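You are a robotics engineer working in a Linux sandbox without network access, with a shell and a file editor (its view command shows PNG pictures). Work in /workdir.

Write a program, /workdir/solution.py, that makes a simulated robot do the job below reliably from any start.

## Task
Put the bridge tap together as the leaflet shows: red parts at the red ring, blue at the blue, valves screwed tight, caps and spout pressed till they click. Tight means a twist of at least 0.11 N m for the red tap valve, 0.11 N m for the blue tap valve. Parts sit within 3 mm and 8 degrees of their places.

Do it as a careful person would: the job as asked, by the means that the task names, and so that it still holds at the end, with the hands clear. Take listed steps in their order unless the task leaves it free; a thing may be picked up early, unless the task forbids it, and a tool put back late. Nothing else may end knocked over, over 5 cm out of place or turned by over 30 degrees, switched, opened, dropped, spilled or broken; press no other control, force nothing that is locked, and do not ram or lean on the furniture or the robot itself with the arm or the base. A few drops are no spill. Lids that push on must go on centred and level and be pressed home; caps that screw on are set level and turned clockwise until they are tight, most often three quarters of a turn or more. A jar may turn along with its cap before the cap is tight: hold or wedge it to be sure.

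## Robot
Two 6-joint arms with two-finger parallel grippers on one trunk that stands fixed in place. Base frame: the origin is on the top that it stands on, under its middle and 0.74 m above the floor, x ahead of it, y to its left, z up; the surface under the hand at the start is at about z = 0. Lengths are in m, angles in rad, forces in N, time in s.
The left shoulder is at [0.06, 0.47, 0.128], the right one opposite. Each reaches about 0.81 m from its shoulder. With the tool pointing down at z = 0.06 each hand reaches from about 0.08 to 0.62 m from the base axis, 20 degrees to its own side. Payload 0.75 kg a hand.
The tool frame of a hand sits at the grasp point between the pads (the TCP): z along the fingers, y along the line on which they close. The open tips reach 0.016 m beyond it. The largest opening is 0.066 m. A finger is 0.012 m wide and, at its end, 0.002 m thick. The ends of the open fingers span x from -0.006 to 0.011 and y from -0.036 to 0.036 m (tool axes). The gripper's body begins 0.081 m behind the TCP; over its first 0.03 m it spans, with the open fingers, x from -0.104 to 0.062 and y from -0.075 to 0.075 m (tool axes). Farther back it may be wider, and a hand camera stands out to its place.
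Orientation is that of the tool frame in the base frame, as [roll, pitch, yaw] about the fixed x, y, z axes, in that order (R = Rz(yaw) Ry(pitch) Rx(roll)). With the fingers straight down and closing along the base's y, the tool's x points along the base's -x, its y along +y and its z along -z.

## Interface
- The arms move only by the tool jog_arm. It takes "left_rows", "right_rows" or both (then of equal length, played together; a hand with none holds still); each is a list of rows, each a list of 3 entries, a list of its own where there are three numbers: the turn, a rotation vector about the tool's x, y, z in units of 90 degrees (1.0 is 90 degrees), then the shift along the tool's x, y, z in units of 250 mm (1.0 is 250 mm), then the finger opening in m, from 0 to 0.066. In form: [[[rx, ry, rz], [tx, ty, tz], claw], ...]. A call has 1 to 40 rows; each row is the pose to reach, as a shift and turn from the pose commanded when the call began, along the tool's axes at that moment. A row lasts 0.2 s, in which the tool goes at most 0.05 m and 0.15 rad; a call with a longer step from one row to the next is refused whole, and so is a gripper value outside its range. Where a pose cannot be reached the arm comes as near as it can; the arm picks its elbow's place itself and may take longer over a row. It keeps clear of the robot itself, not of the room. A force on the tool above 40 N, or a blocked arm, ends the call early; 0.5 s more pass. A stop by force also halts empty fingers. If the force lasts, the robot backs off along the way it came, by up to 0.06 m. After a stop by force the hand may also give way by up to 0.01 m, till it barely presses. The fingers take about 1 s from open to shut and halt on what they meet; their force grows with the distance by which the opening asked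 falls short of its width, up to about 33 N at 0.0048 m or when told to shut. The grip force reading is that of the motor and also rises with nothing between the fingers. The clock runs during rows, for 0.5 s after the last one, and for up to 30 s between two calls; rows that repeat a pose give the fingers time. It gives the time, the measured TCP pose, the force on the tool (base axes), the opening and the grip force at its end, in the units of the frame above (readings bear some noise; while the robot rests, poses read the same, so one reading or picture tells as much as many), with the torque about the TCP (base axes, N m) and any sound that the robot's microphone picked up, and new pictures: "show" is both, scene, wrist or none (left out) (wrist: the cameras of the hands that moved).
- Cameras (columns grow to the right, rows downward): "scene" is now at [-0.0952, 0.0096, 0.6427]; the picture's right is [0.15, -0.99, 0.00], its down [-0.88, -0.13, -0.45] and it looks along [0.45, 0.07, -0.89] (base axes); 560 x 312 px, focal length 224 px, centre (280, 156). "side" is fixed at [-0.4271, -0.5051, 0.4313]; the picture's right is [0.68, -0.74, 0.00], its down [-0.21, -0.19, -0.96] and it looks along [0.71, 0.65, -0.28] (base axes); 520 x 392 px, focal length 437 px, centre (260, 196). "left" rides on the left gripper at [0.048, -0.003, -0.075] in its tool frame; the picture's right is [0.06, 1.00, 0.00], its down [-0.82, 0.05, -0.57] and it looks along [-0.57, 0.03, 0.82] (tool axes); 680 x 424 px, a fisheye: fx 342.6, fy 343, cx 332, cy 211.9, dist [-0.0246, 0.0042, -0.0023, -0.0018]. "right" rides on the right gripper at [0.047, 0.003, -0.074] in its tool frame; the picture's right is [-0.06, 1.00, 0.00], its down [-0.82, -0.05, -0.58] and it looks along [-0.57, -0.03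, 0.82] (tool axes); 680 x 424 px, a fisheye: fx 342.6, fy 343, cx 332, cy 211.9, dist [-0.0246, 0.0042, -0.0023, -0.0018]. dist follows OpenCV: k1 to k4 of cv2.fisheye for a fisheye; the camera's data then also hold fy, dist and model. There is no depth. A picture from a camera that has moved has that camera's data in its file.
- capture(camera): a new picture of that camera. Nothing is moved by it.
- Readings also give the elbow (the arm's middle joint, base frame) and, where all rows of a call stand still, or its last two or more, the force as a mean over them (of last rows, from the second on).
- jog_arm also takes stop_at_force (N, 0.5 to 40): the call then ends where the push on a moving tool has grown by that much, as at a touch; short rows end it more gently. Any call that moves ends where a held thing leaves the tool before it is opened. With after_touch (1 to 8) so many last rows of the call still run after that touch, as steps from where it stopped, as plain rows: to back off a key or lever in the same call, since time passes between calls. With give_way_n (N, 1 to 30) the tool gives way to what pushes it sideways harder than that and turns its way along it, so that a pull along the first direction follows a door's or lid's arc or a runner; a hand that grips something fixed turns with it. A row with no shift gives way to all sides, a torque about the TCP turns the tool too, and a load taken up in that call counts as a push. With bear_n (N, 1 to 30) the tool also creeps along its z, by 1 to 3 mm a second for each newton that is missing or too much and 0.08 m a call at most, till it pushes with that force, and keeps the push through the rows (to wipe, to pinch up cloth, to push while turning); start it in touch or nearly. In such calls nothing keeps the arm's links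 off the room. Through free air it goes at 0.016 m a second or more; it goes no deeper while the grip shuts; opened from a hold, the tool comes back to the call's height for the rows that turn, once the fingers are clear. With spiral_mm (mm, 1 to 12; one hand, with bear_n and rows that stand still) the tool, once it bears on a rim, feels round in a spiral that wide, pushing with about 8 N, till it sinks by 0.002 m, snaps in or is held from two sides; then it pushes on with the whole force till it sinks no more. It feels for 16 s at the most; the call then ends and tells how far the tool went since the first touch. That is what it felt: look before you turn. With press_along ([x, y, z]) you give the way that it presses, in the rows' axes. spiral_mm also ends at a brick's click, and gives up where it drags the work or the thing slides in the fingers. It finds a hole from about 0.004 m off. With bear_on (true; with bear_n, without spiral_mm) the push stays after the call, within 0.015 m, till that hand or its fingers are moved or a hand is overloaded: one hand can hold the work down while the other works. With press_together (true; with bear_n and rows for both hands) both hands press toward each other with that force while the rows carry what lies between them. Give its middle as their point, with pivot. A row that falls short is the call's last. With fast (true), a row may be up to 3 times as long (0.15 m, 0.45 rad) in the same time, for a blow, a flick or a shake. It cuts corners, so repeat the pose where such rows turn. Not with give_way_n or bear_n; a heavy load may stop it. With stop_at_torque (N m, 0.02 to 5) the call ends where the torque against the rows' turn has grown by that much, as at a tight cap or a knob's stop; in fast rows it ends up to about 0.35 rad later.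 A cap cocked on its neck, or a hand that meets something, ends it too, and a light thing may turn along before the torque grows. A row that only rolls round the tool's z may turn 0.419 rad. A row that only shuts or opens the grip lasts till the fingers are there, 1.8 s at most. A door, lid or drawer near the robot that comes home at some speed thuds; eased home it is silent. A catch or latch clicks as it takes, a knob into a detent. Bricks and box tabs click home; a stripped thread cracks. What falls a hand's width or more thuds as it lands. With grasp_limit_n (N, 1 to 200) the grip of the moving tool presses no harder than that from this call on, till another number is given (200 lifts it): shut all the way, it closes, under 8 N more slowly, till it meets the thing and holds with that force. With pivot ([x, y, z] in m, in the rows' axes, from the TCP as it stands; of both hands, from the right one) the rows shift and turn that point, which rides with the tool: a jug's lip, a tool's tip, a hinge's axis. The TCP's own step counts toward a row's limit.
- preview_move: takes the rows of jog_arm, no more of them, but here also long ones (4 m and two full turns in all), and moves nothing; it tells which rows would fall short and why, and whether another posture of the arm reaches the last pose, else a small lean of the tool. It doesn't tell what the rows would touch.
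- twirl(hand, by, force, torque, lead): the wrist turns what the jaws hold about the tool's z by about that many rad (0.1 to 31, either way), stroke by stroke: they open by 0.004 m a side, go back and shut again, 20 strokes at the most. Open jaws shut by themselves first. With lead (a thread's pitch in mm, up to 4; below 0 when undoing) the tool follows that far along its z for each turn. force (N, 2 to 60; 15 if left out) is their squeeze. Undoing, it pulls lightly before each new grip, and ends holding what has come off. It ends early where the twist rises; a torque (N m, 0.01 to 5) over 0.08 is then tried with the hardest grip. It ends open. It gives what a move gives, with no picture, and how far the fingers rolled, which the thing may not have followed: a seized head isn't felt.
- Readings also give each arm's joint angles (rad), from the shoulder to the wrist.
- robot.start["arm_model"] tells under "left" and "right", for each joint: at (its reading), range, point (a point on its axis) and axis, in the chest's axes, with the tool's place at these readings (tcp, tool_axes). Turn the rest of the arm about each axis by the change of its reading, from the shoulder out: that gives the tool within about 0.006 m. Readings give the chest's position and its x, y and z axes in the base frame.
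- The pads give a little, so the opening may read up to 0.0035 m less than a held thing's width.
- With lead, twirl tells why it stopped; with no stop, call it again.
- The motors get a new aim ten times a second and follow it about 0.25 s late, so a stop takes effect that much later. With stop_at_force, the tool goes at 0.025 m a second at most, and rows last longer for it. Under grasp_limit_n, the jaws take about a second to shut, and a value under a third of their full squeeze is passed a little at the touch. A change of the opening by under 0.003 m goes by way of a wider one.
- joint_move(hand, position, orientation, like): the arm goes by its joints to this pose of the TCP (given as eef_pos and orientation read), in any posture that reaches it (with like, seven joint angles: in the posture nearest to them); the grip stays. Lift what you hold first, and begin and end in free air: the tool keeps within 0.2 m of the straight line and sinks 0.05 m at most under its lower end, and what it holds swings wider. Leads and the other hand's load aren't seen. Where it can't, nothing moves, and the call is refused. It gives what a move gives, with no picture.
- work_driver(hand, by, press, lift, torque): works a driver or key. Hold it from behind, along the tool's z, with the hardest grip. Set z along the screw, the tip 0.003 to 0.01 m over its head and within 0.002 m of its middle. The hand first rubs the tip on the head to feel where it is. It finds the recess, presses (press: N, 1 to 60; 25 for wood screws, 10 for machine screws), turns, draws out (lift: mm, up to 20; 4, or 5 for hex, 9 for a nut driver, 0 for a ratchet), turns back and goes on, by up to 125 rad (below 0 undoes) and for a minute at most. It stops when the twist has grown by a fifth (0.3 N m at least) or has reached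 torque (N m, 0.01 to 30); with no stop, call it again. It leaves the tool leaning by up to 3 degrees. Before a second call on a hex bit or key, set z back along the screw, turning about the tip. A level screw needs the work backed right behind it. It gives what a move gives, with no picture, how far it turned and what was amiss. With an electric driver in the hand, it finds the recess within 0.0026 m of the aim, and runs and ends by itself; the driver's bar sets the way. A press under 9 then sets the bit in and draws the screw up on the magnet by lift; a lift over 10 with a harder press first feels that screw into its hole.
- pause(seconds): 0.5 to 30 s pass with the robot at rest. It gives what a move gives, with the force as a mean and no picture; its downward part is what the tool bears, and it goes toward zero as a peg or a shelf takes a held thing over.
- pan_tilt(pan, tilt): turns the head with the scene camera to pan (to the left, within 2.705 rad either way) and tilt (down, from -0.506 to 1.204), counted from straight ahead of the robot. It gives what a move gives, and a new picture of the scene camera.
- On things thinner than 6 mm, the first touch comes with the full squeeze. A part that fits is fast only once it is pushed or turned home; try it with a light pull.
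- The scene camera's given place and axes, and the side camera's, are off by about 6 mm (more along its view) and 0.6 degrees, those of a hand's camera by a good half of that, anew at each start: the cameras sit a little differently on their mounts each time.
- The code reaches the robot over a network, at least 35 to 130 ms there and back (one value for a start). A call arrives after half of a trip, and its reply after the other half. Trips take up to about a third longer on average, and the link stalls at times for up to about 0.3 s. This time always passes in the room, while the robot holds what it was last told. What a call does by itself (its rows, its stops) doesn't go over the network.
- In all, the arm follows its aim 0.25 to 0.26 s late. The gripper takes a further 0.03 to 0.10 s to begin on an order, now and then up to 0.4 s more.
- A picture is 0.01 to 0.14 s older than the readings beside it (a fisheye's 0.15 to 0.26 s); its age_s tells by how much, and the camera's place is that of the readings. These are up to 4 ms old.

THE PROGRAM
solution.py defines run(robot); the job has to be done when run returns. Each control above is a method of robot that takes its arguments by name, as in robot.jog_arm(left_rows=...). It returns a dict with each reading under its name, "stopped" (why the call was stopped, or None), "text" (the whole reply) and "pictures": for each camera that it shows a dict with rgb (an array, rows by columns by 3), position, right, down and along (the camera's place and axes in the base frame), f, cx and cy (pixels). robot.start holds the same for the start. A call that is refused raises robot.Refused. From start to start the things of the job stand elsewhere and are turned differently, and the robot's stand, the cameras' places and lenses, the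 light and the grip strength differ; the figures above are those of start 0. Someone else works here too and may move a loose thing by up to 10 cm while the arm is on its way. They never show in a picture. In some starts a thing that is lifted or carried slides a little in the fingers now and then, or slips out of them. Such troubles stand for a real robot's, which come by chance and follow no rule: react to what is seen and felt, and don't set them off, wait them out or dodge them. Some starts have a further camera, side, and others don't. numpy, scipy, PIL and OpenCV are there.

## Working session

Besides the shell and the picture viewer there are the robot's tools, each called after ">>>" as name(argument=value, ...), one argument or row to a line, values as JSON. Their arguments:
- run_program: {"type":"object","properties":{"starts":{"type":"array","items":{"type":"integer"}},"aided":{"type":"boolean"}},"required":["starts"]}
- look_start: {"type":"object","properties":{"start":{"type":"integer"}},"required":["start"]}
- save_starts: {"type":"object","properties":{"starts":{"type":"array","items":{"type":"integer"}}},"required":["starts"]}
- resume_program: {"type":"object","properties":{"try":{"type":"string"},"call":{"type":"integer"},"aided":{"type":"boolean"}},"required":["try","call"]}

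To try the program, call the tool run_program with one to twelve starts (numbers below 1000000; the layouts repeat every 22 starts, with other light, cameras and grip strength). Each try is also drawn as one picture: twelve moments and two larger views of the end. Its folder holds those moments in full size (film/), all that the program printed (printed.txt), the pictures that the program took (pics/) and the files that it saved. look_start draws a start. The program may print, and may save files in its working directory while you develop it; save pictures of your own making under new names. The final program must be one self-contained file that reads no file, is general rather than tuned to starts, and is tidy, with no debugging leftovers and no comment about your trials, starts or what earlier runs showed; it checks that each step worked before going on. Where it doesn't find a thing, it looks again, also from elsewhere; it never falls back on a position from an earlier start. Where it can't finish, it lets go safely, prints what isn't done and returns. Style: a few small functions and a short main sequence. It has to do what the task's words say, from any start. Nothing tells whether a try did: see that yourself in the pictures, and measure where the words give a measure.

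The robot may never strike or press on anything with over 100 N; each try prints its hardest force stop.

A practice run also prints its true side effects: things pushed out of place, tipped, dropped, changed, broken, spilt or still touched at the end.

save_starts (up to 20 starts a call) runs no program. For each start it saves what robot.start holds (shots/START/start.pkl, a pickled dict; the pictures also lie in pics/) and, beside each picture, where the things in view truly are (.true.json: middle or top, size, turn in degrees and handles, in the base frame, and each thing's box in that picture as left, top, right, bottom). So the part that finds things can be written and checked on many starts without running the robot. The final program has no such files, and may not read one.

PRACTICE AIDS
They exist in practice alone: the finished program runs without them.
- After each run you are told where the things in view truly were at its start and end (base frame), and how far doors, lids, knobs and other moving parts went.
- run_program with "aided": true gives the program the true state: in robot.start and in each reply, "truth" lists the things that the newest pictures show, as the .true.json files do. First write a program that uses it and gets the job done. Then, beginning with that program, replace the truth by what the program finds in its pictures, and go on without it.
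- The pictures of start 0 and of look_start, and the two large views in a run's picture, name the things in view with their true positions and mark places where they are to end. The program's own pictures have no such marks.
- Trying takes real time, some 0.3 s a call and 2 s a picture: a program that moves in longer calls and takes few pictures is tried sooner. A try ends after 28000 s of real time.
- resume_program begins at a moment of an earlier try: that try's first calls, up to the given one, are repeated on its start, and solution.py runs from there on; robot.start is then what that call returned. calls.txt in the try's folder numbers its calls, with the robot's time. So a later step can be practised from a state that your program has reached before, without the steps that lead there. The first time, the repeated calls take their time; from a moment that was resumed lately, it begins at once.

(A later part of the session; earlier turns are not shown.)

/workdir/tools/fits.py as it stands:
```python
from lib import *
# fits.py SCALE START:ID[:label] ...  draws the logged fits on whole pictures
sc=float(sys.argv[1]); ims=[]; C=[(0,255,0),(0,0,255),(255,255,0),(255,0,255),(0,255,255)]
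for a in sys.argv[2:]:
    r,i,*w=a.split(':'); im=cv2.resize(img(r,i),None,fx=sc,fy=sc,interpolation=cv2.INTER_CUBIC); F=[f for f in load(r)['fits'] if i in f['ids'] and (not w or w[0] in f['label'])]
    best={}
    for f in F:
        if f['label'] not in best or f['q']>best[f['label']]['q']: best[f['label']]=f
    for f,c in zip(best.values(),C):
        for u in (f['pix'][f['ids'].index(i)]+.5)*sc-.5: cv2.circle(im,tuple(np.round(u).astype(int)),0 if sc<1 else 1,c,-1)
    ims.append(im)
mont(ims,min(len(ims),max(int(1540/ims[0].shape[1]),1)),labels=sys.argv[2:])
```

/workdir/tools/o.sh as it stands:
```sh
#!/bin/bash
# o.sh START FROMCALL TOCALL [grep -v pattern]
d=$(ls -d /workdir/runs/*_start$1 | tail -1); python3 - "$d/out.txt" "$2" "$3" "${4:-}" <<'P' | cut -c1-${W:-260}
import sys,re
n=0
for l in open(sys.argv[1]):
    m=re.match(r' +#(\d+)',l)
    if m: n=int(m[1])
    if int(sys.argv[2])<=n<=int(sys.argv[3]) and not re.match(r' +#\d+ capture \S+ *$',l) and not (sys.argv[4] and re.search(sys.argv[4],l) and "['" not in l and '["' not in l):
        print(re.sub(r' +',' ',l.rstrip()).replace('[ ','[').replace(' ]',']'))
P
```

```bash
cd /workdir/tools; W=190 ./o.sh 80 471 562 | cut -c1-190
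```

```text
== install middle spout @471
 PLAN cost 12.0 right False cpu 14
== take_hold right spout [40.4 -50.4 12.6] lean 87.2@-28 yaw -132.2 grasp z165 az-106 tilt44
 #472 t1272 r 18 [232.2 -116.4 65.1] lag [0.9 -1.1 0.7] F [2.6 0.5 4.] Tz 0.27 w34.0
 fit take_hold SPOUT R21 q0.31 [42.9 -52.5 6.1] lean 87.7@-28 yaw -133.2 chg [-6.4 2. 2.9] [-0.3 -0.5 -2.5] TRUE d[-0. -2. 2.9] yaw 99.0 tilt 86 z -0.01
 #474 t1274 r 5 [221.2 -108. 36.1] lag [-0.1 -2.3 -0.7] F [-7. -6.8 2.7] Tz 0.04 w34.0
 #475 t1275 r 6 [220.2 -94.1 34.3] lag [12.5 0.4 15.3] F [-1.7 -13.8 27.1] Tz 0.35 w31.5
 #476 t1277 r 4 [214. -85.7 33.7] lag [6.3 8.9 14.7] F [6.1 -4.4 36.9] Tz 0.4 w30.0
 #477 t1278 r 1 [215.8 -87.1 29.3] lag [8. 7.5 10.2] F [6. -3.6 29.9] Tz 0.44 w17.0
 #478 t1281 r 11 [199.7 -93.8 56.4] lag [-7.9 0.2 -14.2] F [0.4 1.4 -9.7] Tz -0.2 w17.3
== thread_on
== sight_spout
 #479 t1288 r 25 [187.5 120. 287.7] lag [-1.8 -0.4 -4.7] F [-1.3 -14.2 -6.7] Tz 0.01 w17.3
== watch
 #480 t1292 l 17 [231.5 210. 205.7] lag [-2. 1.4 0.4] F [6.2 -3.3 2.8] Tz -0.15 w65.8
 #482 t1296 l 11 [327.6 159.9 206.1] lag [-0.5 -0.5 0.7] F [-8.4 4.9 -2.9] Tz 0.18 w65.8
 fit views_of_tap tap L73 q0.47 [232.1 91.1 -0.1] lean 0.5@6 yaw 174.4 chg [0.4 0.5 -0.1] [0.1 -0.5 0.4]
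 fit views_of_tap tap L74 q0.41 [232.3 92.1 -0.3] lean 0.4@-76 yaw 174.9 chg [1.1 0.3 -0.3] [-0.4 -0.1 0.9]
 fit watch SPOUT L73 L74 q0.46 [-8. 3.9 116.5] lean 4.4@-36 yaw 58.3 chg [-2.7 -0.5 4.8] [0.7 4.2 -1.8] TRUE d[-7.6 -6.2 0.1] yaw -135.0 tilt 4 z 0.108
 fit watch SPOUT L73 L74 q0.47 [-8.1 4. 116.4] lean 4.6@-37 yaw 56.9 chg [-3.2 -1.2 6.] [1. 5.3 -1.] TRUE d[-6.9 -5. -0.2] yaw -135.0 tilt 4 z 0.108
 #484 t1299 r 4 [188.5 113.8 288.7] lag [-1.1 -4.1 -5.8] F [3.4 22.8 6.1] Tz -0.04 w17.3
 #485 t1300 r 5 [188.3 114.5 276.3] lag [-0.9 -2.6 -5.] F [3.7 20.1 3.9] Tz -0.06 w17.3
== watch
 #486 t1304 l 11 [231.9 209.4 206.1] lag [-1.6 1. 0.8] F [7.6 -4.1 2.2] Tz -0.19 w65.8
 #488 t1307 l 11 [327.5 159.6 205.5] lag [-0.6 -0.6 0.2] F [-10.6 5.2 -2.6] Tz 0.23 w65.8
 fit views_of_tap tap L75 q0.45 [232.7 91.3 -0.1] lean 0.3@18 yaw 174.3 chg [0.3 0. -0.2] [0.1 -0.3 0.3]
 fit views_of_tap tap L76 q0.42 [232.3 92.6 -0.1] lean 0.3@-48 yaw 174.7 chg [1.1 -0.7 -0.1] [-0.2 -0.2 0.6]
 fit watch SPOUT L75 L76 q0.49 [-0.3 3.4 102.1] lean 0.7@-73 yaw 58.3 chg [0.6 -1.1 -0.4] [0.8 1.1 1.2] TRUE d[-5.4 -4.3 -0.5] yaw -134.0 tilt 0 z 0.102
 fit watch SPOUT L75 L76 q0.49 [-0.3 3.3 102.1] lean 0.6@-69 yaw 58.0 chg [0.7 -1.1 -0.4] [0.9 1.2 1.4] TRUE d[-5.3 -4.2 -0.4] yaw -134.0 tilt 0 z 0.102
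 #490 t1310 r 4 [187.1 114.1 277.1] lag [-1.3 -3.1 -2.4] F [3.1 17.7 4.3] Tz -0.06 w17.3
 #491 t1311 r 4 [188.4 114.4 277.4] lag [0.4 -1.7 1.9] F [1.7 10. 2.] Tz -0.07 w17.3
 #492 t1313 r 5 [188.1 115. 273.5] lag [0.3 -1. 1.] F [2.9 14.8 3.6] Tz 0.01 w17.3
 #493 t1315 r 5 [188.9 115.4 268.5] lag [0.7 -0.2 -1.1] F [3.2 15.9 4.2] Tz -0.04 w17.3
 #494 t1316 r 5 [188.7 115.4 265.6] lag [0.3 -0.4 -1.1] F [4. 16.1 4.4] Tz -0.03 w17.3
 #495 t1318 r 5 [188.9 115.5 261.7] lag [0.5 -0.5 -1.9] F [4.1 13.5 2.5] Tz -0.04 w17.3
 #496 t1319 r 4 [188.8 115.8 260.1] lag [0.5 -0. -0.5] F [3.1 16.2 4.] Tz -0.02 w17.3
 #497 t1321 r 5 [188.4 115.5 255.8] lag [0.1 -0.2 -1.8] F [2.8 15.4 3.4] Tz 0.0 w17.3
 #498 t1323 r 5 [188.4 115.8 253.7] lag [0.1 0.5 -1.] F [3.6 14.3 3.9] Tz 0.0 w17.3
 #499 t1324 r 4 [188.4 115.6 252.7] lag [0.2 0.3 -1.] F [3.4 15.1 3.5] Tz 0.01 w17.3
== watch
 #500 t1328 l 11 [231.6 209.3 204.7] lag [-1.9 0.9 -0.6] F [8.4 -3.5 1.4] Tz -0.16 w65.8
 #502 t1331 l 11 [327.6 160.3 206.2] lag [-0.6 0.1 0.9] F [-9.9 4.2 -2.8] Tz 0.17 w65.8
 fit views_of_tap tap L77 q0.45 [232.7 91.1 -0.1] lean 0.3@-0 yaw 174.2 chg [0.2 0.4 -0.1] [0. -0.3 0.1]
 fit views_of_tap tap L78 q0.41 [231.7 91.2 -0.6] lean 0.3@-30 yaw 174.8 chg [1.5 0.7 -0.6] [-0.1 -0.2 0.8]
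 fit watch SPOUT L77 L78 q0.44 [0.5 1.8 76.5] lean 1.2@-93 yaw 57.4 chg [-0.5 -0.3 3.4] [-0. 2.1 1.7] TRUE d[-4.2 -3.2 -1.2] yaw -132.0 tilt 0 z 0.077
 fit watch SPOUT L77 L78 q0.44 [0.4 1.8 76.5] lean 1.2@-93 yaw 56.9 chg [-0.5 -0.6 3.6] [0.1 2.4 2.] TRUE d[-3.9 -2.9 -1.2] yaw -132.0 tilt 0 z 0.077
 #504 t1338 l 23 [316.9 469.4 299.5] lag [-0.6 -0.3 0.8] F [6.4 0.1 2.9] Tz -0.01 w65.8
 #505 t1340 r 5 [188.2 115. 250.1] lag [0.2 -0. 0.4] F [2.1 7.7 0.8] Tz -0.01 w17.3
 #506 t1341 r 1 [188.3 114.9 250.3] lag [0.3 0.5 0.5] F [1.7 6.2 -0.7] Tz -0.03 w33.3
 #507 t1343 r 8 [175.9 82.2 284.3] lag [-0.3 0.2 -1.7] F [3.8 16.6 3.1] Tz 0.04 w33.3
== measure
 #508 t1346 r 12 [205.5 6.4 230.9] lag [-0.4 0.1 -0.4] F [3.8 11.7 1.9] Tz -0.02 w66.0
 #510 t1350 r 12 [302.3 -3.8 202.9] lag [0.1 -0.6 -2.5] F [-11.5 -10.3 -2.3] Tz -0.16 w66.0
 fit views_of_tap tap R22 q0.41 [230. 93.2 -0.8] lean 0.4@-166 yaw 176.3 chg [4.5 -1.1 -0.8] [-0.1 0.4 2.3]
 fit views_of_tap tap R23 q0.37 [232.3 92.4 2.5] lean 0.7@-173 yaw 175.3 chg [2.9 -0.2 2.5] [-0.1 0.7 1.1]
 fit measure SPOUT R22 R23 q0.48 [-0.1 -0.6 71.3] lean 2.9@-48 yaw 52.5 chg [-0.6 -0.2 2.1] [2.8 -0.7 -5.] TRUE d[-1.4 -0.7 1.5] yaw -133.0 tilt 3 z 0.063
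 fit measure SPOUT R22 R23 q0.44 [-1.4 -0.6 71.3] lean 3.5@-39 yaw 48.0 chg [-1.3 0.8 2.1] [3.5 -0.1 -9.5] TRUE d[1.6 2.4 0.8] yaw -133.0 tilt 3 z 0.063
== adjust
== take_hold left spout [233.9 92.3 71.3] lean 2.9@126 yaw -133.4 grasp z168 az90 tilt44
 #512 t1360 r 21 [318.2 -469.5 303.5] lag [-1.1 0.7 0.4] F [8.2 0.3 5.6] Tz 0.02 w66.0
 #513 t1363 l 14 [173.5 153.6 271.2] lag [-0.8 2.3 -0.2] F [1.1 -0.5 4.9] Tz 0.18 w33.8
 fit take_hold SPOUT L79 q0.56 [235.5 92. 68.2] lean 3.0@125 yaw -133.9 chg [-1. 1.2 -3.1] [0.1 -0.1 -0.4] TRUE d[3.5 -0.5 -1.8] yaw -133.0 tilt 3 z 0.063
 #515 t1365 l 5 [188. 140.1 251.4] lag [-1.2 1. 0.3] F [-1.2 -0.4 4.4] Tz 0.16 w33.8
 #516 t1367 l 6 [201.5 126.3 233.6] lag [-0.7 -0. -0.3] F [-0.7 1.1 3.8] Tz 0.18 w33.8
 #517 t1368 l 1 [201.7 125.7 233.] lag [-0.5 -0.6 -0.9] F [-1.1 -3.1 4.1] Tz 0.17 w17.5
 #518 t1373 l 19 [235.8 138.4 234.] lag [2.3 -0.6 0.3] F [-4.4 1.3 -4.5] Tz 0.29 w17.5
 #519 t1374 l 5 [235.8 138.1 234.] lag [2. -1.2 4.3] F [1.6 -1.7 8.5] Tz -0.18 w17.5
 #520 t1376 l 5 [235.9 137.3 233.1] lag [2.2 -3. 7.7] F [1.5 0.6 10.7] Tz -0.15 w17.5
 #521 t1378 l 5 [236.8 134.5 232.6] lag [3. -8.5 12.1] F [3.9 -4.7 14.1] Tz -0.04 w17.5 ['heard: snap']
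 #522 t1380 l 1 [236.3 134. 233.1] lag [1.5 -4.1 11.1] F [-0.1 -1. 0.7] Tz -0.03 w33.5
 #523 t1382 l 8 [239.4 171.3 266.6] lag [-1. -0.1 0.5] F [1.1 -4.1 -5.5] Tz 0.23 w33.5
 PLAN cost 2.1 left False cpu 12
== take_hold left spout [230.8 81.2 69.6] lean 5.0@82 yaw 174.2 grasp z165 az-90 tilt14
 #524 t1401 l 30 [238.3 152.6 280.7] lag [-0.6 -0.6 3.4] F [-3.2 3.7 -2.3] Tz -0.01 w33.5
 fit take_hold SPOUT L80 q0.52 [232.2 81.8 67.1] lean 5.2@82 yaw 174.7 chg [-1.4 -1. -2.4] [0.2 -0. 0.5] TRUE d[2.1 -3.5 -7.2] yaw 176.0 tilt 0 z 0.069
 #526 t1403 l 5 [239.2 148.9 250.9] lag [0.2 2.3 -0.1] F [1.6 0. 4.8] Tz -0.1 w33.5
 #527 t1405 l 6 [238. 139.2 228.1] lag [-0.1 0.7 0.8] F [0.4 0.7 4.6] Tz -0.06 w33.5
 #528 t1406 l 1 [237.5 138.9 227.7] lag [-0.6 0.4 0.3] F [-0.2 1.7 4.6] Tz 0.03 w14.3
 #529 t1409 l 11 [237.2 137.5 276.7] lag [-1.7 -0.8 -0.7] F [-5.2 6.8 -8.7] Tz 0.05 w14.3 ['heard: pop']
== thread_on
== sight_spout
== watch
 #530 t1414 r 17 [196.9 -20. 203.3] lag [-0.7 -0.5 -2.] F [0.8 0.4 5.6] Tz 0.02 w66.0
 #532 t1418 r 12 [303. -4.4 203.8] lag [0.7 -1.5 -1.5] F [-10. -9.7 -3.8] Tz -0.17 w66.0
 fit views_of_tap tap R24 q0.37 [230.7 93.3 0.9] lean 0.4@-167 yaw 175.1 chg [3.8 -1.1 0.9] [-0.1 0.4 1.]
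 fit views_of_tap tap R25 q0.38 [233.6 92.3 1.1] lean 0.5@-163 yaw 175.0 chg [1.3 -0.5 1.1] [-0.2 0.4 0.9]
 fit watch SPOUT R24 R25 q0.42 [-1.2 2.6 119.1] lean 1.6@-86 yaw 1.2 chg [3.4 -1.2 -5.5] [0.5 -3.8 -0.2] TRUE d[-0.4 2. -1.5] yaw 176.0 tilt 0 z 0.119
 fit watch SPOUT R24 R25 q0.42 [-1.3 2.3 119.2] lean 1.4@-84 yaw 1.3 chg [3.9 -1.1 -5.5] [0.6 -4.1 -0.3] TRUE d[-0.5 1.9 -1.2] yaw 176.0 tilt 0 z 0.119
 #534 t1420 l 4 [237.3 134.1 280.8] lag [0.2 -1.7 -0.2] F [-5.4 6.7 -7.1] Tz 0.1 w14.3
 #535 t1422 l 5 [236.7 135.5 264.] lag [-1.1 1.3 -1.4] F [7.8 -9.5 3.4] Tz -0.09 w14.3
== watch
 #536 t1425 r 12 [197.7 -19.5 204.] lag [0. 0.3 -1.4] F [5.5 12.2 1.5] Tz 0.05 w66.0
 #538 t1429 r 12 [302.7 -2.9 203.2] lag [0.2 0.2 -2.2] F [-12.2 -10.3 -3.9] Tz -0.17 w66.0
 fit views_of_tap tap R26 q0.42 [231.7 91.6 -0.2] lean 0.6@-152 yaw 175.4 chg [3.1 0.7 -0.2] [-0.4 0.5 1.3]
 fit views_of_tap tap R27 q0.39 [233.9 92.2 0.9] lean 0.3@-163 yaw 174.9 chg [0.6 -0.4 0.9] [-0.1 0.3 0.7]
 fit watch SPOUT R26 R27 q0.42 [1.8 -2.4 105.1] lean 1.2@108 yaw 0.7 chg [1.1 0.8 -0.6] [0.1 -0.7 -0.4] TRUE d[-0.1 1.8 0.1] yaw 175.0 tilt 2 z 0.103
 fit watch SPOUT R26 R27 q0.43 [1.8 -2.5 105.1] lean 1.4@107 yaw 0.7 chg [1.5 0.9 -0.6] [0.1 -0.9 -0.4] TRUE d[-0.2 1.7 0.3] yaw 175.0 tilt 2 z 0.103
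 #540 t1432 l 4 [237.1 135.8 262.1] lag [-0.7 1.3 -1.7] F [6.1 -9.3 4.] Tz -0.03 w14.3
 #541 t1433 l 4 [237.4 135.8 259.9] lag [-0.2 0.9 0.2] F [6.1 -8.5 3.7] Tz -0.04 w14.3
 #542 t1435 l 4 [237.5 135.1 259.3] lag [0. -0.3 2.8] F [4.6 -7. 3.1] Tz -0.02 w14.3
 #543 t1436 l 4 [237.1 135.2 255.8] lag [-0.6 -0.4 2.3] F [3.1 -6.3 3.1] Tz -0.03 w14.3
 #544 t1438 l 4 [237.3 135.7 251.8] lag [-0.6 0.4 1.2] F [4.8 -7.6 3.3] Tz -0.06 w14.3
 #545 t1439 l 5 [237.9 135.5 250.2] lag [0.1 -0.1 2.7] F [5.6 -7.8 3.] Tz 0.0 w14.3
 #546 t1441 l 4 [237.8 135.4 246.3] lag [-0. -0.2 1.8] F [5. -7.3 3.4] Tz -0.06 w14.3
 #547 t1442 l 4 [237.9 135.8 243.2] lag [0.1 0.2 1.7] F [5.6 -7.1 2.] Tz -0.05 w14.3
 #548 t1444 l 5 [237.9 135.6 240.4] lag [0.1 -0. 2.9] F [5.7 -7.1 2.9] Tz -0.07 w14.3
== watch
 #549 t1447 r 12 [197. -19.6 203.1] lag [-0.9 0.1 -2.3] F [4.3 11.4 2.] Tz -0.01 w66.0
 #551 t1451 r 12 [303.3 -3.3 203.5] lag [0.5 -0.3 -1.9] F [-7.9 -6.8 -2.4] Tz -0.18 w66.0
 fit views_of_tap tap R28 q0.41 [233.1 92.2 -0.1] lean 0.7@-163 yaw 175.8 chg [2.2 -0.1 -0.1] [-0.2 0.6 1.6]
 fit views_of_tap tap R29 q0.40 [234.5 92.4 0.3] lean 0.2@168 yaw 174.8 chg [0.3 -0.8 0.3] [0. 0.2 0.6]
 fit watch SPOUT R28 R29 q0.43 [-0.2 0.1 81.4] lean 0.4@49 yaw -0.6 chg [-0.1 -0.2 0.7] [-0. -0. 0.7] TRUE d[-0. 1.5 0.7] yaw 175.0 tilt 1 z 0.08
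 fit watch SPOUT R28 R29 q0.34 [-1. 0.2 59.3] lean 0.7@31 yaw -0.7 chg [-6.6 -0.3 21.8] [0.2 -0.1 0.9] TRUE d[0.3 1.3 -21.4] yaw 175.0 tilt 1 z 0.08
 #553 t1458 r 21 [318.5 -468.7 305.3] lag [-0.9 1.1 0.5] F [9. 1.4 5.5] Tz 0.01 w66.0
 #554 t1459 l 5 [237.8 136.6 234.9] lag [0.1 0.8 1.6] F [4.1 -5.8 2.5] Tz -0.08 w14.3
 #555 t1461 l 5 [238. 136.4 232.5] lag [0.3 0.5 3.1] F [4.3 -4.3 2.9] Tz -0.03 w14.3
 #556 t1463 l 5 [239. 138.5 227.7] lag [2.1 2.3 2.4] F [4. 0. 6.7] Tz -0.01 w14.3 ['heard: snap']
 #557 t1464 l 1 [239.1 138.6 227.5] lag [0.9 2.2 2.3] F [1.5 -2.5 2.3] Tz -0.02 w30.2
 #558 t1466 l 8 [239.7 153.5 276.8] lag [-1.4 -0.4 1.6] F [-0.2 -1.8 -4.9] Tz 0.06 w30.2
== measure
 #559 t1472 l 23 [180.4 165.5 231.9] lag [-1.2 1.4 0.7] F [2.3 -8. 3.4] Tz 0.05 w66.0
 #561 t1479 l 19 [305.8 144.6 232.3] lag [-0.9 0.3 1.1] F [-7.5 6.5 -3.7] Tz 0.12 w66.0
 fit views_of_tap tap L81 q0.43 [233.7 91.6 -0.3] lean 0.5@8 yaw 175.4 chg [-0.4 -0.1 -0.3] [0.1 -0.5 1.2]
 fit views_of_tap tap L82 q0.46 [234.5 92.9 -0.6] lean 0.1@-96 yaw 175.0 chg [-0.2 -1. -0.6] [-0.1 0. 0.8]
 fit measure SPOUT L81 L82 q0.41 [-0. 0.8 68.8] lean 0.9@-84 yaw -1.1 chg [-0. 0.8 -0.4] [0.9 0.1 -0.6] TRUE d[-1.5 0.6 -1.1] yaw 174.0 tilt 0 z 0.069
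 fit measure SPOUT L81 L82 q0.42 [-0.1 1.6 69.] lean 1.3@-82 yaw -1.5 chg [-0.1 1.6 -0.2] [1.3 0.2 -1.] TRUE d[-1.1 0.4 -1.3] yaw 174.0 tilt 0 z 0.069
== install blue cross head @562
== measure
```

```bash
cd /workdir/tools; export OMP_NUM_THREADS=1; W=230 ./o.sh 80 453 471 | grep -v '^ #45[3-9]'; python3 fits.py 0.9 80:R21:take 80:R17 80:R18
```

```text
 #460 t1209 r 1 [179.3 -81.9 113.1] lag [1.9 0.2 0.1] F [-0.2 -0.1 3.] Tz 0.03 w30.2
 #461 t1212 r 8 [170.2 -98.1 158.8] lag [0.6 0.4 -0.4] F [1.3 2.2 -6.8] Tz 0.02 w30.2
== examine
 #462 t1214 r 6 [123.9 -123.8 159.6] lag [1.1 0.1 0.9] F [2.3 10. 0.2] Tz -0.01 w66.0
 #464 t1219 r 18 [187.2 -76.7 158.7] lag [0.3 0.6 0.] F [-6.7 -11.3 -3.4] Tz -0.04 w66.0
 RECOG R17 R18 grey h38 spout [40.4 -50.4 12.6] lean 87.2@-28 yaw -132.2 q0.36 TRUE d[-3. 0.3 12.5] yaw 99.0 tilt 86 z -0.01 |SPOUT 87 q0.36 e744 |SPOUT 94 q0.29 e419 |SPOUT 92 q0.22 e106 |SPOUT 94 q0.24 e12
== survey
 #466 t1235 r 28 [318.2 -469.2 298.6] lag [-1.2 0.6 -0.6] F [4.6 -0.4 0.5] Tz -0.04 w66.0
 #467 pan_tilt S3
== examine
 #468 t1248 r 8 [469.9 -402.9 197.3] lag [-1.3 -1.1 -1.9] F [-2.4 -0.7 2.2] Tz 0.04 w66.0
 #470 t1253 r 15 [510.3 -490. 148.4] lag [1.1 -0.8 2.] F [-5.3 1.6 1.6] Tz 0.18 w66.0
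== install middle spout @471
 PLAN cost 12.0 right False cpu 14
== take_hold right spout [40.4 -50.4 12.6] lean 87.2@-28 yaw -132.2 grasp z165 az-106 tilt44
```

View /workdir/v/a.png

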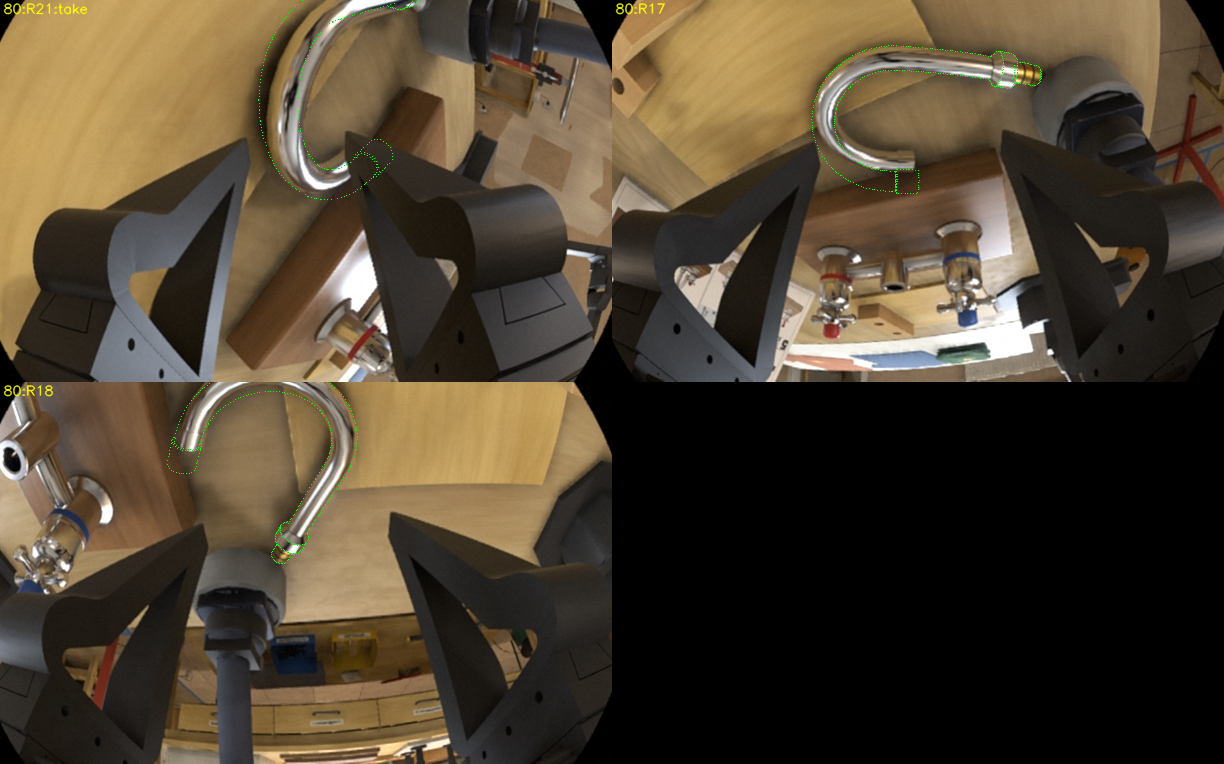

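```bash
cd /workdir/tools; W=200 ./o.sh 85 362 440
```

```text
 fit views_of_tap tap L56 q0.46 [242.4 67.1 0.7] lean 0.5@106 yaw -32.3 chg [0.7 1.6 0.2] [-0.5 -0. -0.1]
 fit views_of_tap tap L57 q0.49 [239.7 65. 1.] lean 0.4@68 yaw -32.1 chg [-2.1 -0.5 0.9] [-0.3 0.2 0.1]
 fit measure HEAD L56 L57 q0.38 [-74. -0.5 113.2] lean 1.7@-31 yaw 44.1 chg [0.4 -1.1 1.] [1.6 0.4 -1.1] TRUE d[0.8 -0.4 1.2] yaw 57.0 tilt 0 z 0.112
 fit measure HEAD L56 L57 q0.37 [-74.2 -0.7 113.5] lean 3.3@-25 yaw 44.6 chg [0.1 -1. 1.3] [3.1 1.1 -0.7] TRUE d[0.7 -0.6 1.5] yaw 57.0 tilt 0 z 0.112
== install blue cap @362
 PLAN cost 18.6 right [92.2 -213.9 14.6] lean 90.0@0 yaw 0.0 cpu 32
== take_hold right cap [479.8 -207.7 13.8] lean 138.4@-97 yaw 89.9 grasp z3 az0 tilt140
 #363 t886 l 15 [319.6 468.2 299.8] lag [-1.1 -0.3 -0.2] F [8.8 -0.9 4.7] Tz 0.03 w66.0
 #364 t891 r 19 [481. -213.6 67.8] lag [-1.6 0.9 1.] F [3.2 2.7 3.9] Tz 0.02 w37.1
 fit take_hold CAP R14 q0.50 [481.1 -207.7 14.5] lean 138.5@-97 yaw 89.9 chg [-0.4 1.2 -0.6] [0.1 0. 0.] TRUE d[2.4 5.2 -0.3] yaw -58.0 tilt 137 z -0.006
 #366 t893 r 5 [479.7 -214.8 41.6] lag [-2.7 0.2 -0.9] F [2.8 2.6 4.7] Tz 0.03 w37.1
 #367 t894 r 6 [480.4 -215.5 18.6] lag [-0.4 0.1 1.] F [2.5 2. 3.9] Tz 0.03 w37.1
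 #368 t896 r 1 [480.3 -215.4 17.7] lag [-0.5 0.2 0.1] F [2.8 2.1 5.1] Tz 0.02 w17.3
 #369 t898 r 7 [481.2 -215. 43.7] lag [0.3 0.6 3.2] F [-0.1 -0.6 -6.8] Tz -0.01 w17.3
 fit look_at_load CAP R15 q0.54 [482.5 -207.5 41.] lean 140.3@-97 yaw 89.5 chg [0.3 0.2 -0.4] [0.1 1.8 0.3] TRUE d[0.8 4.7 -0.] yaw -60.0 tilt 139 z 0.021
 fit look_at_load CAP R15 q0.70 [482.4 -208.1 39.8] lean 147.2@-100 yaw 87.8 chg [0.6 -0. 1.6] [0.3 8.8 1.6] TRUE d[0.6 4.8 -1.7] yaw -60.0 tilt 139 z 0.021
== set_down
 #371 t905 r 27 [90.2 -215.4 52.3] lag [-2.8 -1.5 -0.3] F [-1.6 -0.4 3.9] Tz -0.22 w17.3
 #372 t907 r 7 [89.6 -214.4 32.9] lag [-3.4 -0.4 -0.7] F [-1.3 0.8 4.8] Tz -0.21 w17.3
 #373 t908 r 5 [89.6 -214.6 30.2] lag [-3.4 -0.7 -0.4] F [-1.8 0. 4.5] Tz -0.18 w17.3
 #374 t910 r 4 [90.5 -214.2 27.3] lag [-2.5 -0.3 -0.3] F [-2.2 0.4 5.6] Tz -0.22 w17.3
 #375 t911 r 4 [90.7 -214.9 24.9] lag [-2.3 -0.9 0.3] F [-1.1 1.2 3.9] Tz -0.16 w17.3
 #376 t912 r 4 [90.7 -215.3 21.1] lag [-2.3 -1.4 -0.5] F [-0.9 0.4 4.2] Tz -0.21 w17.3
 #377 t914 r 5 [90.9 -215.5 18.] lag [-2.1 -1.5 -0.7] F [-0.2 -0.7 3.8] Tz -0.18 w17.3
 #378 t916 r 5 [91.2 -215.1 16.8] lag [-1.8 -1.1 1.2] F [0.9 -1.9 9.3] Tz -0.1 w17.3
 #379 t917 r 5 [91.1 -215. 16.5] lag [-1.8 -1. 3.9] F [-1.2 -5.8 18.1] Tz -0.04 w17.3
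 #380 t919 r 1 [91.3 -215.1 16.7] lag [-1.7 -1.1 4.1] F [1.2 -1.5 2.9] Tz 0.04 w33.7
 #381 t921 r 8 [46.5 -214.7 40.8] lag [-1.7 0.7 -1.3] F [2.1 -1.9 -5.8] Tz 0.18 w33.7
== examine
 #382 t927 r 20 [97.3 -235.4 128.8] lag [-0.9 -0.4 0.3] F [-0.3 2.2 5.3] Tz 0.02 w65.6
 #384 t933 r 23 [67.9 -175.5 119.] lag [-1.5 -0.1 -0.9] F [0.8 -8.9 -2.3] Tz 0.03 w65.6
 RECOG R16 R17 blue h10 cap [90.3 -215. 9.6] lean 90.1@1 yaw 105.0 q0.64 TRUE d[-1. 5.1 0.6] yaw 88.0 tilt 90 z -0.002 |CAP 90 q0.64 e5299 |CAP 136 q0.38 e2460 |CAP 141 q0.33 e1890 |CAP 82 q0.30 e1389
 PLAN cost 6.5 right False cpu 2
== take_hold right cap [90.3 -215. 9.6] lean 90.1@1 yaw 105.0 grasp z16 az0 tilt50
 #386 t942 r 17 [137.5 -215.3 52.7] lag [-1.1 -0.7 -0.5] F [0.6 2. 5.] Tz 0.17 w37.4
 fit take_hold CAP R18 q0.73 [89.6 -216.5 6.5] lean 90.1@1 yaw 120.1 chg [3.1 -1.6 -0.7] [0. 0.1 -0.] TRUE d[-1.7 3.5 -2.5] yaw 88.0 tilt 90 z -0.002
 #388 t944 r 5 [122.6 -217.3 30.8] lag [0.7 -1. -0.1] F [2. 0.9 3.9] Tz 0.17 w37.4
 #389 t946 r 6 [107.1 -216. 14.6] lag [1.3 0.4 2.9] F [7.2 0.5 13.9] Tz 0.3 w37.1
 #390 t947 r 4 [107.2 -215.8 14.6] lag [1.4 0.6 2.9] F [7.4 0. 20.1] Tz 0.45 w37.4
 #391 t948 r 1 [106.6 -214.3 14.4] lag [0.9 2.1 2.7] F [1.4 1.6 -1.6] Tz -0.03 w17.7 ['stopped in row 1 (right hand): the force on the tool passed its limit at 40 N (the readings are from after the st
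 #392 t950 r 6 [108.2 -212.8 38.8] lag [2.6 3.8 3.8] F [-1.6 0.4 -7.6] Tz -0.19 w17.3
 fit look_at_load CAP R19 q0.60 [92. -213. 30.4] lean 90.1@2 yaw 94.5 chg [-0.9 -0. 0.2] [0.1 0.9 -0.6] TRUE d[-0.3 3.2 -2.6] yaw 93.0 tilt 89 z 0.022
 fit look_at_load CAP R19 q0.67 [91.1 -211.9 29.] lean 92.0@-1 yaw 175.9 chg [-1.4 0.5 2.1] [-0.5 2.7 2.1] TRUE d[-1.1 3.9 -4.4] yaw 93.0 tilt 89 z 0.022
== thread_on
== sight
 #394 t951 joint r 0 [108.7 -212.4 38.6] lag [0.5 0.4 -0.2] F [2.4 4.3 -2.] Tz 0.11 w17.3
 #395 t956 r 21 [320.3 29.8 172.2] lag [0.3 -0.6 0.7] F [-1.8 -7.8 1.4] Tz -0.26 w17.3
 fit look_at_load CAP R20 q0.74 [329.1 31.7 155.9] lean 0.3@-62 yaw 12.6 chg [0. -0.1 -0.3] [-0. -0.2 0.1] TRUE d[2.1 5.7 0.7] yaw 178.0 tilt 1 z 0.155
 fit look_at_load CAP R20 q0.74 [328.8 31.7 156.] lean 0.9@-62 yaw 12.4 chg [0.1 -0.2 -0.5] [-0.3 -0. 0.7] TRUE d[1.9 5.5 0.7] yaw 178.0 tilt 1 z 0.155
 fit see_body tap R20 q0.28 [243.4 68. 0.4] lean 0.0@178 yaw -32.1 chg [2.1 0.8 0.4] [-0. -0. 0.2]
 fit see_body tap R20 q0.42 [243.3 68.1 0.2] lean 0.0@162 yaw -32.1 chg [-0. 0.1 -0.2] [-0. -0. 0.]
 #397 t959 r 5 [298.4 25.7 169.9] lag [-0.3 -0.9 -0.4] F [3.1 11.4 -1.5] Tz 0.2 w17.3
 #398 t960 r 4 [298.5 25.3 169.8] lag [-0.2 -1.1 2.1] F [0.2 3.7 3.1] Tz -0.2 w17.3
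 #399 t962 r 4 [298.6 25.9 160.5] lag [0. -0.7 -3.2] F [1.3 2.4 5.] Tz -0.23 w17.3
 #400 t963 r 4 [298.1 26.2 159.] lag [-0.5 -0.4 -1.7] F [-0.1 -1.7 2.5] Tz -0.2 w17.3
 #401 t965 r 5 [297.9 27.1 157.2] lag [-0.7 0.5 -0.5] F [-0.3 0.6 3.4] Tz -0.18 w17.3
 #402 t966 r 4 [298.3 26.8 155.2] lag [-0.3 0.2 0.6] F [0.8 2.8 5.] Tz -0.25 w17.3
 #403 t968 r 5 [299.3 27. 152.1] lag [0.7 0.4 0.5] F [1.1 3.3 4.8] Tz -0.28 w17.3
 #404 t969 r 4 [299.2 27. 150.5] lag [0.6 0.5 1.9] F [0. 3.5 6.8] Tz -0.23 w17.3
 #405 t971 r 5 [299.3 27.2 150.3] lag [0.8 0.7 4.7] F [0.4 2.3 8.] Tz -0.19 w17.3
 #406 t972 r 5 [299.6 28. 150.1] lag [1.2 1.5 8.6] F [-0.3 3.3 11.2] Tz -0.29 w17.3
 #407 t974 r 5 [299.6 28.3 149.9] lag [1.4 1.8 12.5] F [-3.2 -0.1 15.1] Tz -0.29 w17.3
 #408 t976 r 5 [299.6 28.4 149.9] lag [1.4 2. 16.5] F [-3. -0.4 16.5] Tz -0.33 w17.3
 #409 t977 r 5 [299.6 28.5 149.9] lag [1.5 2.1 20.5] F [-5.8 -7.8 20.7] Tz -0.33 w17.3
 #410 t979 r 5 [299.6 28.7 149.9] lag [1.6 2.4 24.6] F [-5.3 -4.1 22.8] Tz -0.39 w17.3
 #411 t981 r 9 [299.4 27.8 170.7] lag [0.8 1.3 0.] F [0.9 1.1 -7.] Tz 0.29 w17.3
== sight
 #412 t983 r 4 [319.4 29.9 170.1] lag [-0.8 -0.7 -1.3] F [-4.4 -12.7 -1.3] Tz -0.21 w17.3
 fit look_at_load CAP R21 q0.78 [328.2 31.4 153.9] lean 0.3@9 yaw 12.4 chg [0. -0.1 -0.] [-0. 0. 0.] TRUE d[2.3 5.3 0.7] yaw 178.0 tilt 1 z 0.153
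 fit look_at_load CAP R21 q0.75 [328.2 31.3 153.9] lean 0.3@-23 yaw 12.4 chg [0. -0.2 -0.1] [-0.1 0.1 0.2] TRUE d[2.3 5.2 0.7] yaw 178.0 tilt 1 z 0.153
 fit see_body tap R21 q0.33 [243.8 68.4 0.6] lean 0.1@-169 yaw -32.5 chg [2. 0.7 0.7] [-0. -0.1 -0.3]
 fit see_body tap R21 q0.43 [243.9 68.2 0.6] lean 0.2@-178 yaw -32.5 chg [-0.1 -0.1 0.1] [-0. -0. 0.]
 #414 t985 r 5 [298.5 26.3 170.4] lag [-0.1 0.1 0.3] F [4.3 14.8 -1.8] Tz 0.22 w17.3
 #415 t987 r 4 [298.3 25.1 168.8] lag [0.3 -0.7 0.7] F [3.9 15.3 -0.6] Tz -0.04 w17.3
 #416 t988 r 4 [297.6 25.6 162.7] lag [-0.4 -0.2 -1.3] F [1.1 2.8 3.5] Tz -0.28 w17.3
 #417 t989 r 4 [297.4 26. 159.6] lag [-0.5 0.1 -1.4] F [0.1 2.3 4.2] Tz -0.27 w17.3
 #418 t991 r 5 [297.2 26.2 157.2] lag [-0.8 0.4 -0.9] F [0.1 1.3 3.6] Tz -0.26 w17.3
 #419 t993 r 5 [297.5 26. 155.9] lag [-0.4 0.3 0.8] F [-0.4 -6.6 3.4] Tz 0.18 w17.3
 #420 t994 r 5 [297.6 26.1 155.8] lag [-0.3 0.4 3.8] F [-0.8 -0.4 7.6] Tz -0.25 w17.3
 #421 t996 r 4 [299.4 26.6 152.2] lag [1.5 0.9 3.1] F [1.6 4.6 4.4] Tz -0.2 w17.3
 #422 t997 r 5 [299.2 26.8 150.4] lag [1.3 1.1 4.4] F [-0.1 -0.8 6.7] Tz -0.12 w17.3
 #423 t999 r 5 [299.2 27. 150.2] lag [1.4 1.2 7.3] F [-1. 3. 9.8] Tz -0.26 w17.3
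 #424 t1000 r 5 [299.4 27.4 150.1] lag [1.7 1.7 11.2] F [-1. 1.7 12.7] Tz -0.27 w17.3
 #425 t1002 r 5 [299.6 27.9 150.1] lag [2. 2.3 15.2] F [-1.5 2. 15.2] Tz -0.29 w17.3
 #426 t1004 r 5 [299.8 28.1 150.] lag [2.3 2.6 19.2] F [-3.8 1. 19.] Tz -0.33 w17.3
 #427 t1005 r 5 [299.8 28.2 150.] lag [2.4 2.7 23.3] F [-4.5 -2.1 20.2] Tz -0.36 w17.3
 #428 t1007 r 5 [299.7 28.3 149.9] lag [2.3 2.8 26.2] F [-5.6 -0.4 23.6] Tz -0.35 w17.3
 #429 t1009 r 9 [298.2 26.9 172.2] lag [0.2 1.3 1.2] F [1. 2.5 -6.6] Tz 0.19 w17.3
== sight
 #430 t1011 r 4 [319.5 30.2 170.3] lag [-0.7 -0.4 -1.] F [-3.8 -13.3 -1.4] Tz -0.2 w17.3
 fit look_at_load CAP R22 q0.77 [328.1 31.7 153.9] lean 0.3@-5 yaw 12.5 chg [0. -0. -0.] [-0. 0.1 0.] TRUE d[2.2 4.7 0.7] yaw 178.0 tilt 1 z 0.153
 fit look_at_load CAP R22 q0.78 [328. 31.6 153.9] lean 0.5@-0 yaw 12.5 chg [0.1 -0.1 -0.1] [-0. 0.3 0.1] TRUE d[2.1 4.6 0.7] yaw 178.0 tilt 1 z 0.153
 fit see_body tap R22 q0.32 [243.3 68.5 0.3] lean 0.1@-165 yaw -32.3 chg [1.7 1.1 0.4] [0. -0.1 -0.1]
 fit see_body tap R22 q0.42 [243.4 68.7 0.3] lean 0.2@-168 yaw -32.3 chg [-0.1 0.2 0.1] [-0. -0.1 -0.]
 #432 t1013 r 5 [298.4 26.6 169.9] lag [0.2 -0.1 0.2] F [4.5 16.1 -1.] Tz 0.21 w17.3
 #433 t1014 r 4 [297.1 26. 168.] lag [-0.1 -0.3 0.2] F [3.1 15.6 -0.1] Tz -0.05 w17.3
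 #434 t1016 r 4 [297.2 25.8 162.1] lag [0. -0.6 -1.7] F [0.4 -1.2 3.4] Tz 0.05 w17.3
 #435 t1017 r 5 [296.6 26.4 157.9] lag [-0.5 -0.1 -2.9] F [-0.1 -2.5 3.1] Tz -0.13 w17.3
 #436 t1019 r 5 [296.7 26.8 156.4] lag [-0.4 0.2 -1.4] F [-0.4 0.4 4.2] Tz -0.2 w17.3
 #437 t1021 r 5 [297.1 27.4 155.8] lag [0.1 1. 1.] F [0.7 3.4 6.1] Tz -0.24 w17.3
 #438 t1022 r 5 [297.4 28.1 155.8] lag [0.5 1.7 4.1] F [0.8 4. 7.2] Tz -0.24 w17.3
 #439 t1024 r 4 [297.7 28.5 155.7] lag [0.8 2.2 7.] F [0.6 2.4 9.9] Tz -0.28 w17.3
 #440 t1025 r 6 [297.1 27.5 170.5] lag [0. 1.2 -0.2] F [1.1 1.6 -6.7] Tz 0.28 w17.3
== sight
```

```bash
cd /workdir/tools; export OMP_NUM_THREADS=1; W=200 ./o.sh 85 590 618 | grep -v 'fit see_body'; grep -h 'snap' ../runs/02[2-8]*/out.txt | sed 's/  */ /g' | cut -c1-130; python3 fits.py 0.9 85:R20:look 85:R18:take
```

```text
 #590 t1248 r 6 [302.3 30.2 174.] lag [0.6 1.2 1.7] F [-0.8 1. -6.1] Tz 0.25 w17.3
== sight
 #591 t1250 r 4 [313. 28.1 172.4] lag [-0.6 -1.1 -0.8] F [-3.4 -13. -1.6] Tz -0.2 w17.3
 fit look_at_load CAP R35 q0.79 [320.6 29.4 154.1] lean 0.2@-104 yaw 12.4 chg [0.1 -0. -0.2] [0. -0.1 -0.] TRUE d[1.6 5.3 0.8] yaw 174.0 tilt 1 z 0.154
 fit look_at_load CAP R35 q0.79 [320.4 29.4 154.1] lean 0.3@-113 yaw 12.3 chg [0.1 -0. -0.3] [0. -0.2 0.1] TRUE d[1.5 5.3 0.9] yaw 174.0 tilt 1 z 0.154
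 #593 t1252 r 4 [301.3 27.1 173.1] lag [1.5 -0.2 1.1] F [4. 15.6 -1.4] Tz 0.25 w17.3
 #594 t1254 r 4 [300.7 23.6 170.9] lag [0.6 -1.6 0.9] F [3. 16.7 0.5] Tz -0.23 w17.3
 #595 t1255 r 4 [301. 24.8 165.8] lag [1. -0.5 -0.2] F [-0.4 1.4 4.8] Tz -0.27 w17.3
 #596 t1257 r 5 [300.4 24.1 161.5] lag [0.4 -1.3 -1.5] F [0.6 3.9 3.9] Tz -0.25 w17.3
 #597 t1258 r 4 [300.2 24.7 159.8] lag [0.2 -0.7 -0.2] F [-0.7 0.4 3.7] Tz -0.28 w17.3
 #598 t1259 r 4 [300.2 24.7 158.1] lag [0.3 -0.6 1.2] F [0.2 4.3 5.8] Tz -0.28 w17.3
 #599 t1261 r 5 [300.4 25.1 157.9] lag [0.6 -0.1 4.] F [0. 6.4 6.8] Tz -0.29 w17.3
 #600 t1262 r 4 [300.9 25.6 158.] lag [1.2 0.5 7.1] F [-0.1 3.6 9.7] Tz -0.25 w17.3
 #601 t1264 r 6 [299.8 25.2 172.9] lag [-0.2 0.1 -0.1] F [1.1 0.9 -7.3] Tz 0.25 w17.3
== sight
 #602 t1266 r 4 [313.6 27.4 172.7] lag [-0.2 -1.8 -0.5] F [-3.7 -12.7 -2.1] Tz -0.22 w17.3
 fit look_at_load CAP R36 q0.79 [321.2 28.9 154.6] lean 0.2@-144 yaw 12.4 chg [0. 0. -0.1] [0. -0.1 -0.] TRUE d[1.3 4.9 0.4] yaw 174.0 tilt 1 z 0.154
 fit look_at_load CAP R36 q0.80 [321.2 28.9 154.6] lean 0.3@179 yaw 12.4 chg [0. 0. -0.1] [0.1 -0.1 -0.2] TRUE d[1.3 4.9 0.4] yaw 174.0 tilt 1 z 0.154
 #604 t1268 r 4 [301. 26.8 173.3] lag [1.1 -1.2 1.6] F [3.6 13.8 -1.2] Tz 0.23 w17.3
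 #605 t1269 r 4 [300.6 28. 169.6] lag [-0.5 -1. -0.1] F [-3. -9. 0.7] Tz -0.26 w17.3
 #606 t1271 r 4 [300.7 28.3 164.9] lag [-0.4 -0.8 -0.8] F [-0.3 4.2 3.4] Tz -0.3 w17.3
 #607 t1272 r 4 [300.7 28.6 161.6] lag [-0.4 -0.6 -1.1] F [-1.1 -0.3 3.2] Tz -0.23 w17.3
 #608 t1274 r 4 [301. 28.4 159.3] lag [-0.1 -0.8 -0.4] F [-0.1 2.8 4.3] Tz -0.25 w17.3
 #609 t1275 r 5 [301.1 29.3 157.2] lag [0.1 0.2 0.5] F [-0.7 2.5 4.2] Tz -0.23 w17.3
 #610 t1277 r 5 [301. 28.5 153.9] lag [0. -0.7 0.2] F [0.5 1.5 5.] Tz -0.24 w17.3
 #611 t1278 r 4 [301.1 28.9 152.1] lag [0.1 -0.3 1.4] F [0.4 0.9 5.6] Tz -0.23 w17.3
 #612 t1280 r 5 [301. 28.3 150.9] lag [0.1 -0.8 3.3] F [-2.1 2.3 8.1] Tz -0.27 w17.3 ['heard: snap']
 #613 t1282 r 1 [301. 28.2 150.9] lag [0. -0.9 3.2] F [-0.2 -2.6 -0.9] Tz 0.22 w33.3
 #614 t1284 r 8 [264. 18. 182.3] lag [1. -1.2 0.3] F [3.6 11. -2.6] Tz 0.25 w33.3
== measure
 #615 t1288 r 14 [292.5 -16.2 233.7] lag [0.9 -1.3 2.2] F [1.6 4.7 -3.6] Tz -0.01 w66.0
 #617 t1292 r 11 [244. 4.7 219.2] lag [1. -1.9 1.5] F [2.8 11. -0.1] Tz 0.03 w66.0
 fit views_of_tap tap R37 q0.47 [240.4 68.4 0.5] lean 0.3@-7 yaw -32.1 chg [0. 1.7 0.1] [0.1 0.3 0.2]
 fit views_of_tap tap R38 q0.44 [241.2 69. 0.3] lean 0.1@4 yaw -32.2 chg [-0.2 2.1 0.1] [0. 0.1 -0.1]
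 fit measure CAP R37 R38 q0.53 [74.7 0.5 133.3] lean 0.2@107 yaw 44.8 chg [0.1 0.6 1.1] [-0.2 0.1 0.1] TRUE d[-0. -0.3 1.1] yaw 174.0 tilt 0 z 0.132
 fit measure CAP R37 R38 q0.60 [74.4 0.9 132.6] lean 1.4@-59 yaw 48.0 chg [0.3 1.1 0.4] [1.4 -0.4 3.2] TRUE d[0. 0. 0.3] yaw 174.0 tilt 0 z 0.132
== install red cap @618
 PLAN cost 3.7 left False cpu 2
== take_hold left cap [263.6 -135.2 7.1] lean 0.0@-74 yaw -0.5 grasp z18 az-75 tilt30
 #362 t865 r 5 [155.4 -14.5 150.6] lag [0.7 1.3 2.7] F [2. 2.2 9.3] Tz -0.04 w18.1 ['heard: snap']
 #386 t913 l 5 [145.2 127.8 151.1] lag [ 0.9 -2.6 2.4] F [ 1.3 -4.1 7.6] Tz 0.03 w18.1 ['heard: snap']
 #354 t811 r 4 [203.5 -55.5 152.2] lag [0. 1.1 2.3] F [ 1.3 3.2 10.5] Tz 0.06 w17.6 ['heard: snap']
 #377 t852 r 5 [352.8 -40.5 149. ] lag [-0.3 0.6 1.7] F [2.6 3.7 8.8] Tz 0.07 w17.8 ['heard: snap']
 #344 t818 r 5 [349.7 56.8 151.7] lag [0.7 1.8 3.7] F [1.5 2.2 7.1] Tz -0.14 w16.6 ['heard: snap']
 #374 t870 r 4 [198.4 56.9 151.7] lag [0.6 2.1 2.9] F [0.1 3.7 9.7] Tz 0.01 w17.7 ['heard: snap']
 #362 t868 r 5 [151.1 -27.9 153.4] lag [1.7 1.1 3.1] F [0.8 1.1 7.2] Tz -0.03 w17.7 ['heard: snap']
 #406 t940 r 5 [302.3 -44.8 151.6] lag [0.5 2. 2. ] F [-1.5 -1.8 3. ] Tz 0.03 w18.1 ['heard: snap']
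 #124 t1297 r 5 [227.3 5.5 231.9] lag [1.4 2.9 6.9] F [-1.3 -2.2 -0.1] Tz -0.04 w14.4 ['heard: snap']
 #88 t1178 l 5 [102.4 51.8 229. ] lag [ 2.9 1.6 11. ] F [ 5.6 1.6 18.7] Tz -0.12 w14.6 ['heard: snap']
 #354 t828 r 5 [156.8 -63.2 149.8] lag [1.7 0.5 5.6] F [ 1.8 3.9 13.9] Tz 0.0 w17.4 ['heard: snap']
 #380 t877 r 5 [285.2 18.9 151.8] lag [1.4 2.7 5.2] F [ 3.5 7.2 12.3] Tz -0.03 w17.4 ['heard: snap']
 #437 t1014 r 5 [191.5 10.8 228.3] lag [6.4 5. 3.1] F [ 3.6 15.3 7.8] Tz 0.02 w14.3 ['heard: snap']
 #508 t1176 r 4 [229.7 40.8 148.9] lag [ 0.6 -0.7 2.5] F [-0.4 2.3 10.2] Tz -0.08 w17.8 ['heard: snap']
 #533 t1228 l 4 [248.6 189.7 151.9] lag [ 0.7 -0.1 2.1] F [ 0. 1.2 12.2] Tz -0.06 w17.6 ['heard: snap']
 #576 t1349 r 5 [192.8 126.8 229.1] lag [-2.5 3.6 10.7] F [0.4 5.3 8.1] Tz 0.07 w14.5 ['heard: snap']
 #404 t1065 l 4 [159.8 95.7 152.8] lag [ 1. -1. 3.2] F [-0.5 0.2 9.8] Tz 0.16 w18.0 ['heard: snap']
 #429 t1111 l 5 [308.8 83.5 151.7] lag [ 0.6 -1.2 2.9] F [ 0.3 -1. 9.8] Tz 0.07 w17.7 ['heard: snap']
 #521 t1378 l 5 [236.8 134.5 232.6] lag [ 3. -8.5 12.1] F [ 3.9 -4.7 14.1] Tz -0.04 w17.5 ['heard: snap']
 #556 t1463 l 5 [239. 138.5 227.7] lag [2.1 2.3 2.4] F [4. 0. 6.7] Tz -0.01 w14.3 ['heard: snap']
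 #529 t1239 r 4 [306.5 -42.6 152.1] lag [1.6 1.3 1.3] F [ 5.6 7.9 12. ] Tz 0.0 w18.0 ['heard: snap']
 #576 t1313 r 5 [156.6 -18.5 152. ] lag [0.5 2.6 3.9] F [ 0.9 10.4 13.3] Tz -0.09 w17.6 ['heard: snap']
 #397 t920 l 5 [111.3 177.8 151.9] lag [-1.2 -1.2 1.9] F [ 0.1 -1.9 12.1] Tz -0.06 w18.0 ['heard: snap']
 #422 t968 l 4 [254.6 237.6 152.7] lag [ 0.8 -0.4 1.7] F [ 0.3 1.2 12.9] Tz 0.05 w17.4 ['heard: snap']
 #465 t1082 l 5 [162.4 245.8 230.8] lag [-2.3 2. 4.7] F [ 2.6 6.9 16.5] Tz -0.15 w14.1 ['heard: snap']
 #612 t1280 r 5 [301. 28.3 150.9] lag [ 0.1 -0.8 3.3] F [-2.1 2.3 8.1] Tz -0.27 w17.3 ['heard: snap']
 #638 t1331 l 5 [181.1 104.5 151.7] lag [ 0. -2.1 2. ] F [ 0.6 -0.6 4.6] Tz 0.12 w18.0 ['heard: snap']
 #680 t1430 r 5 [222. 35.4 229.9] lag [0.5 1.2 6.5] F [ 1.2 4.7 11.6] Tz -0.04 w17.3 ['heard: snap']
```

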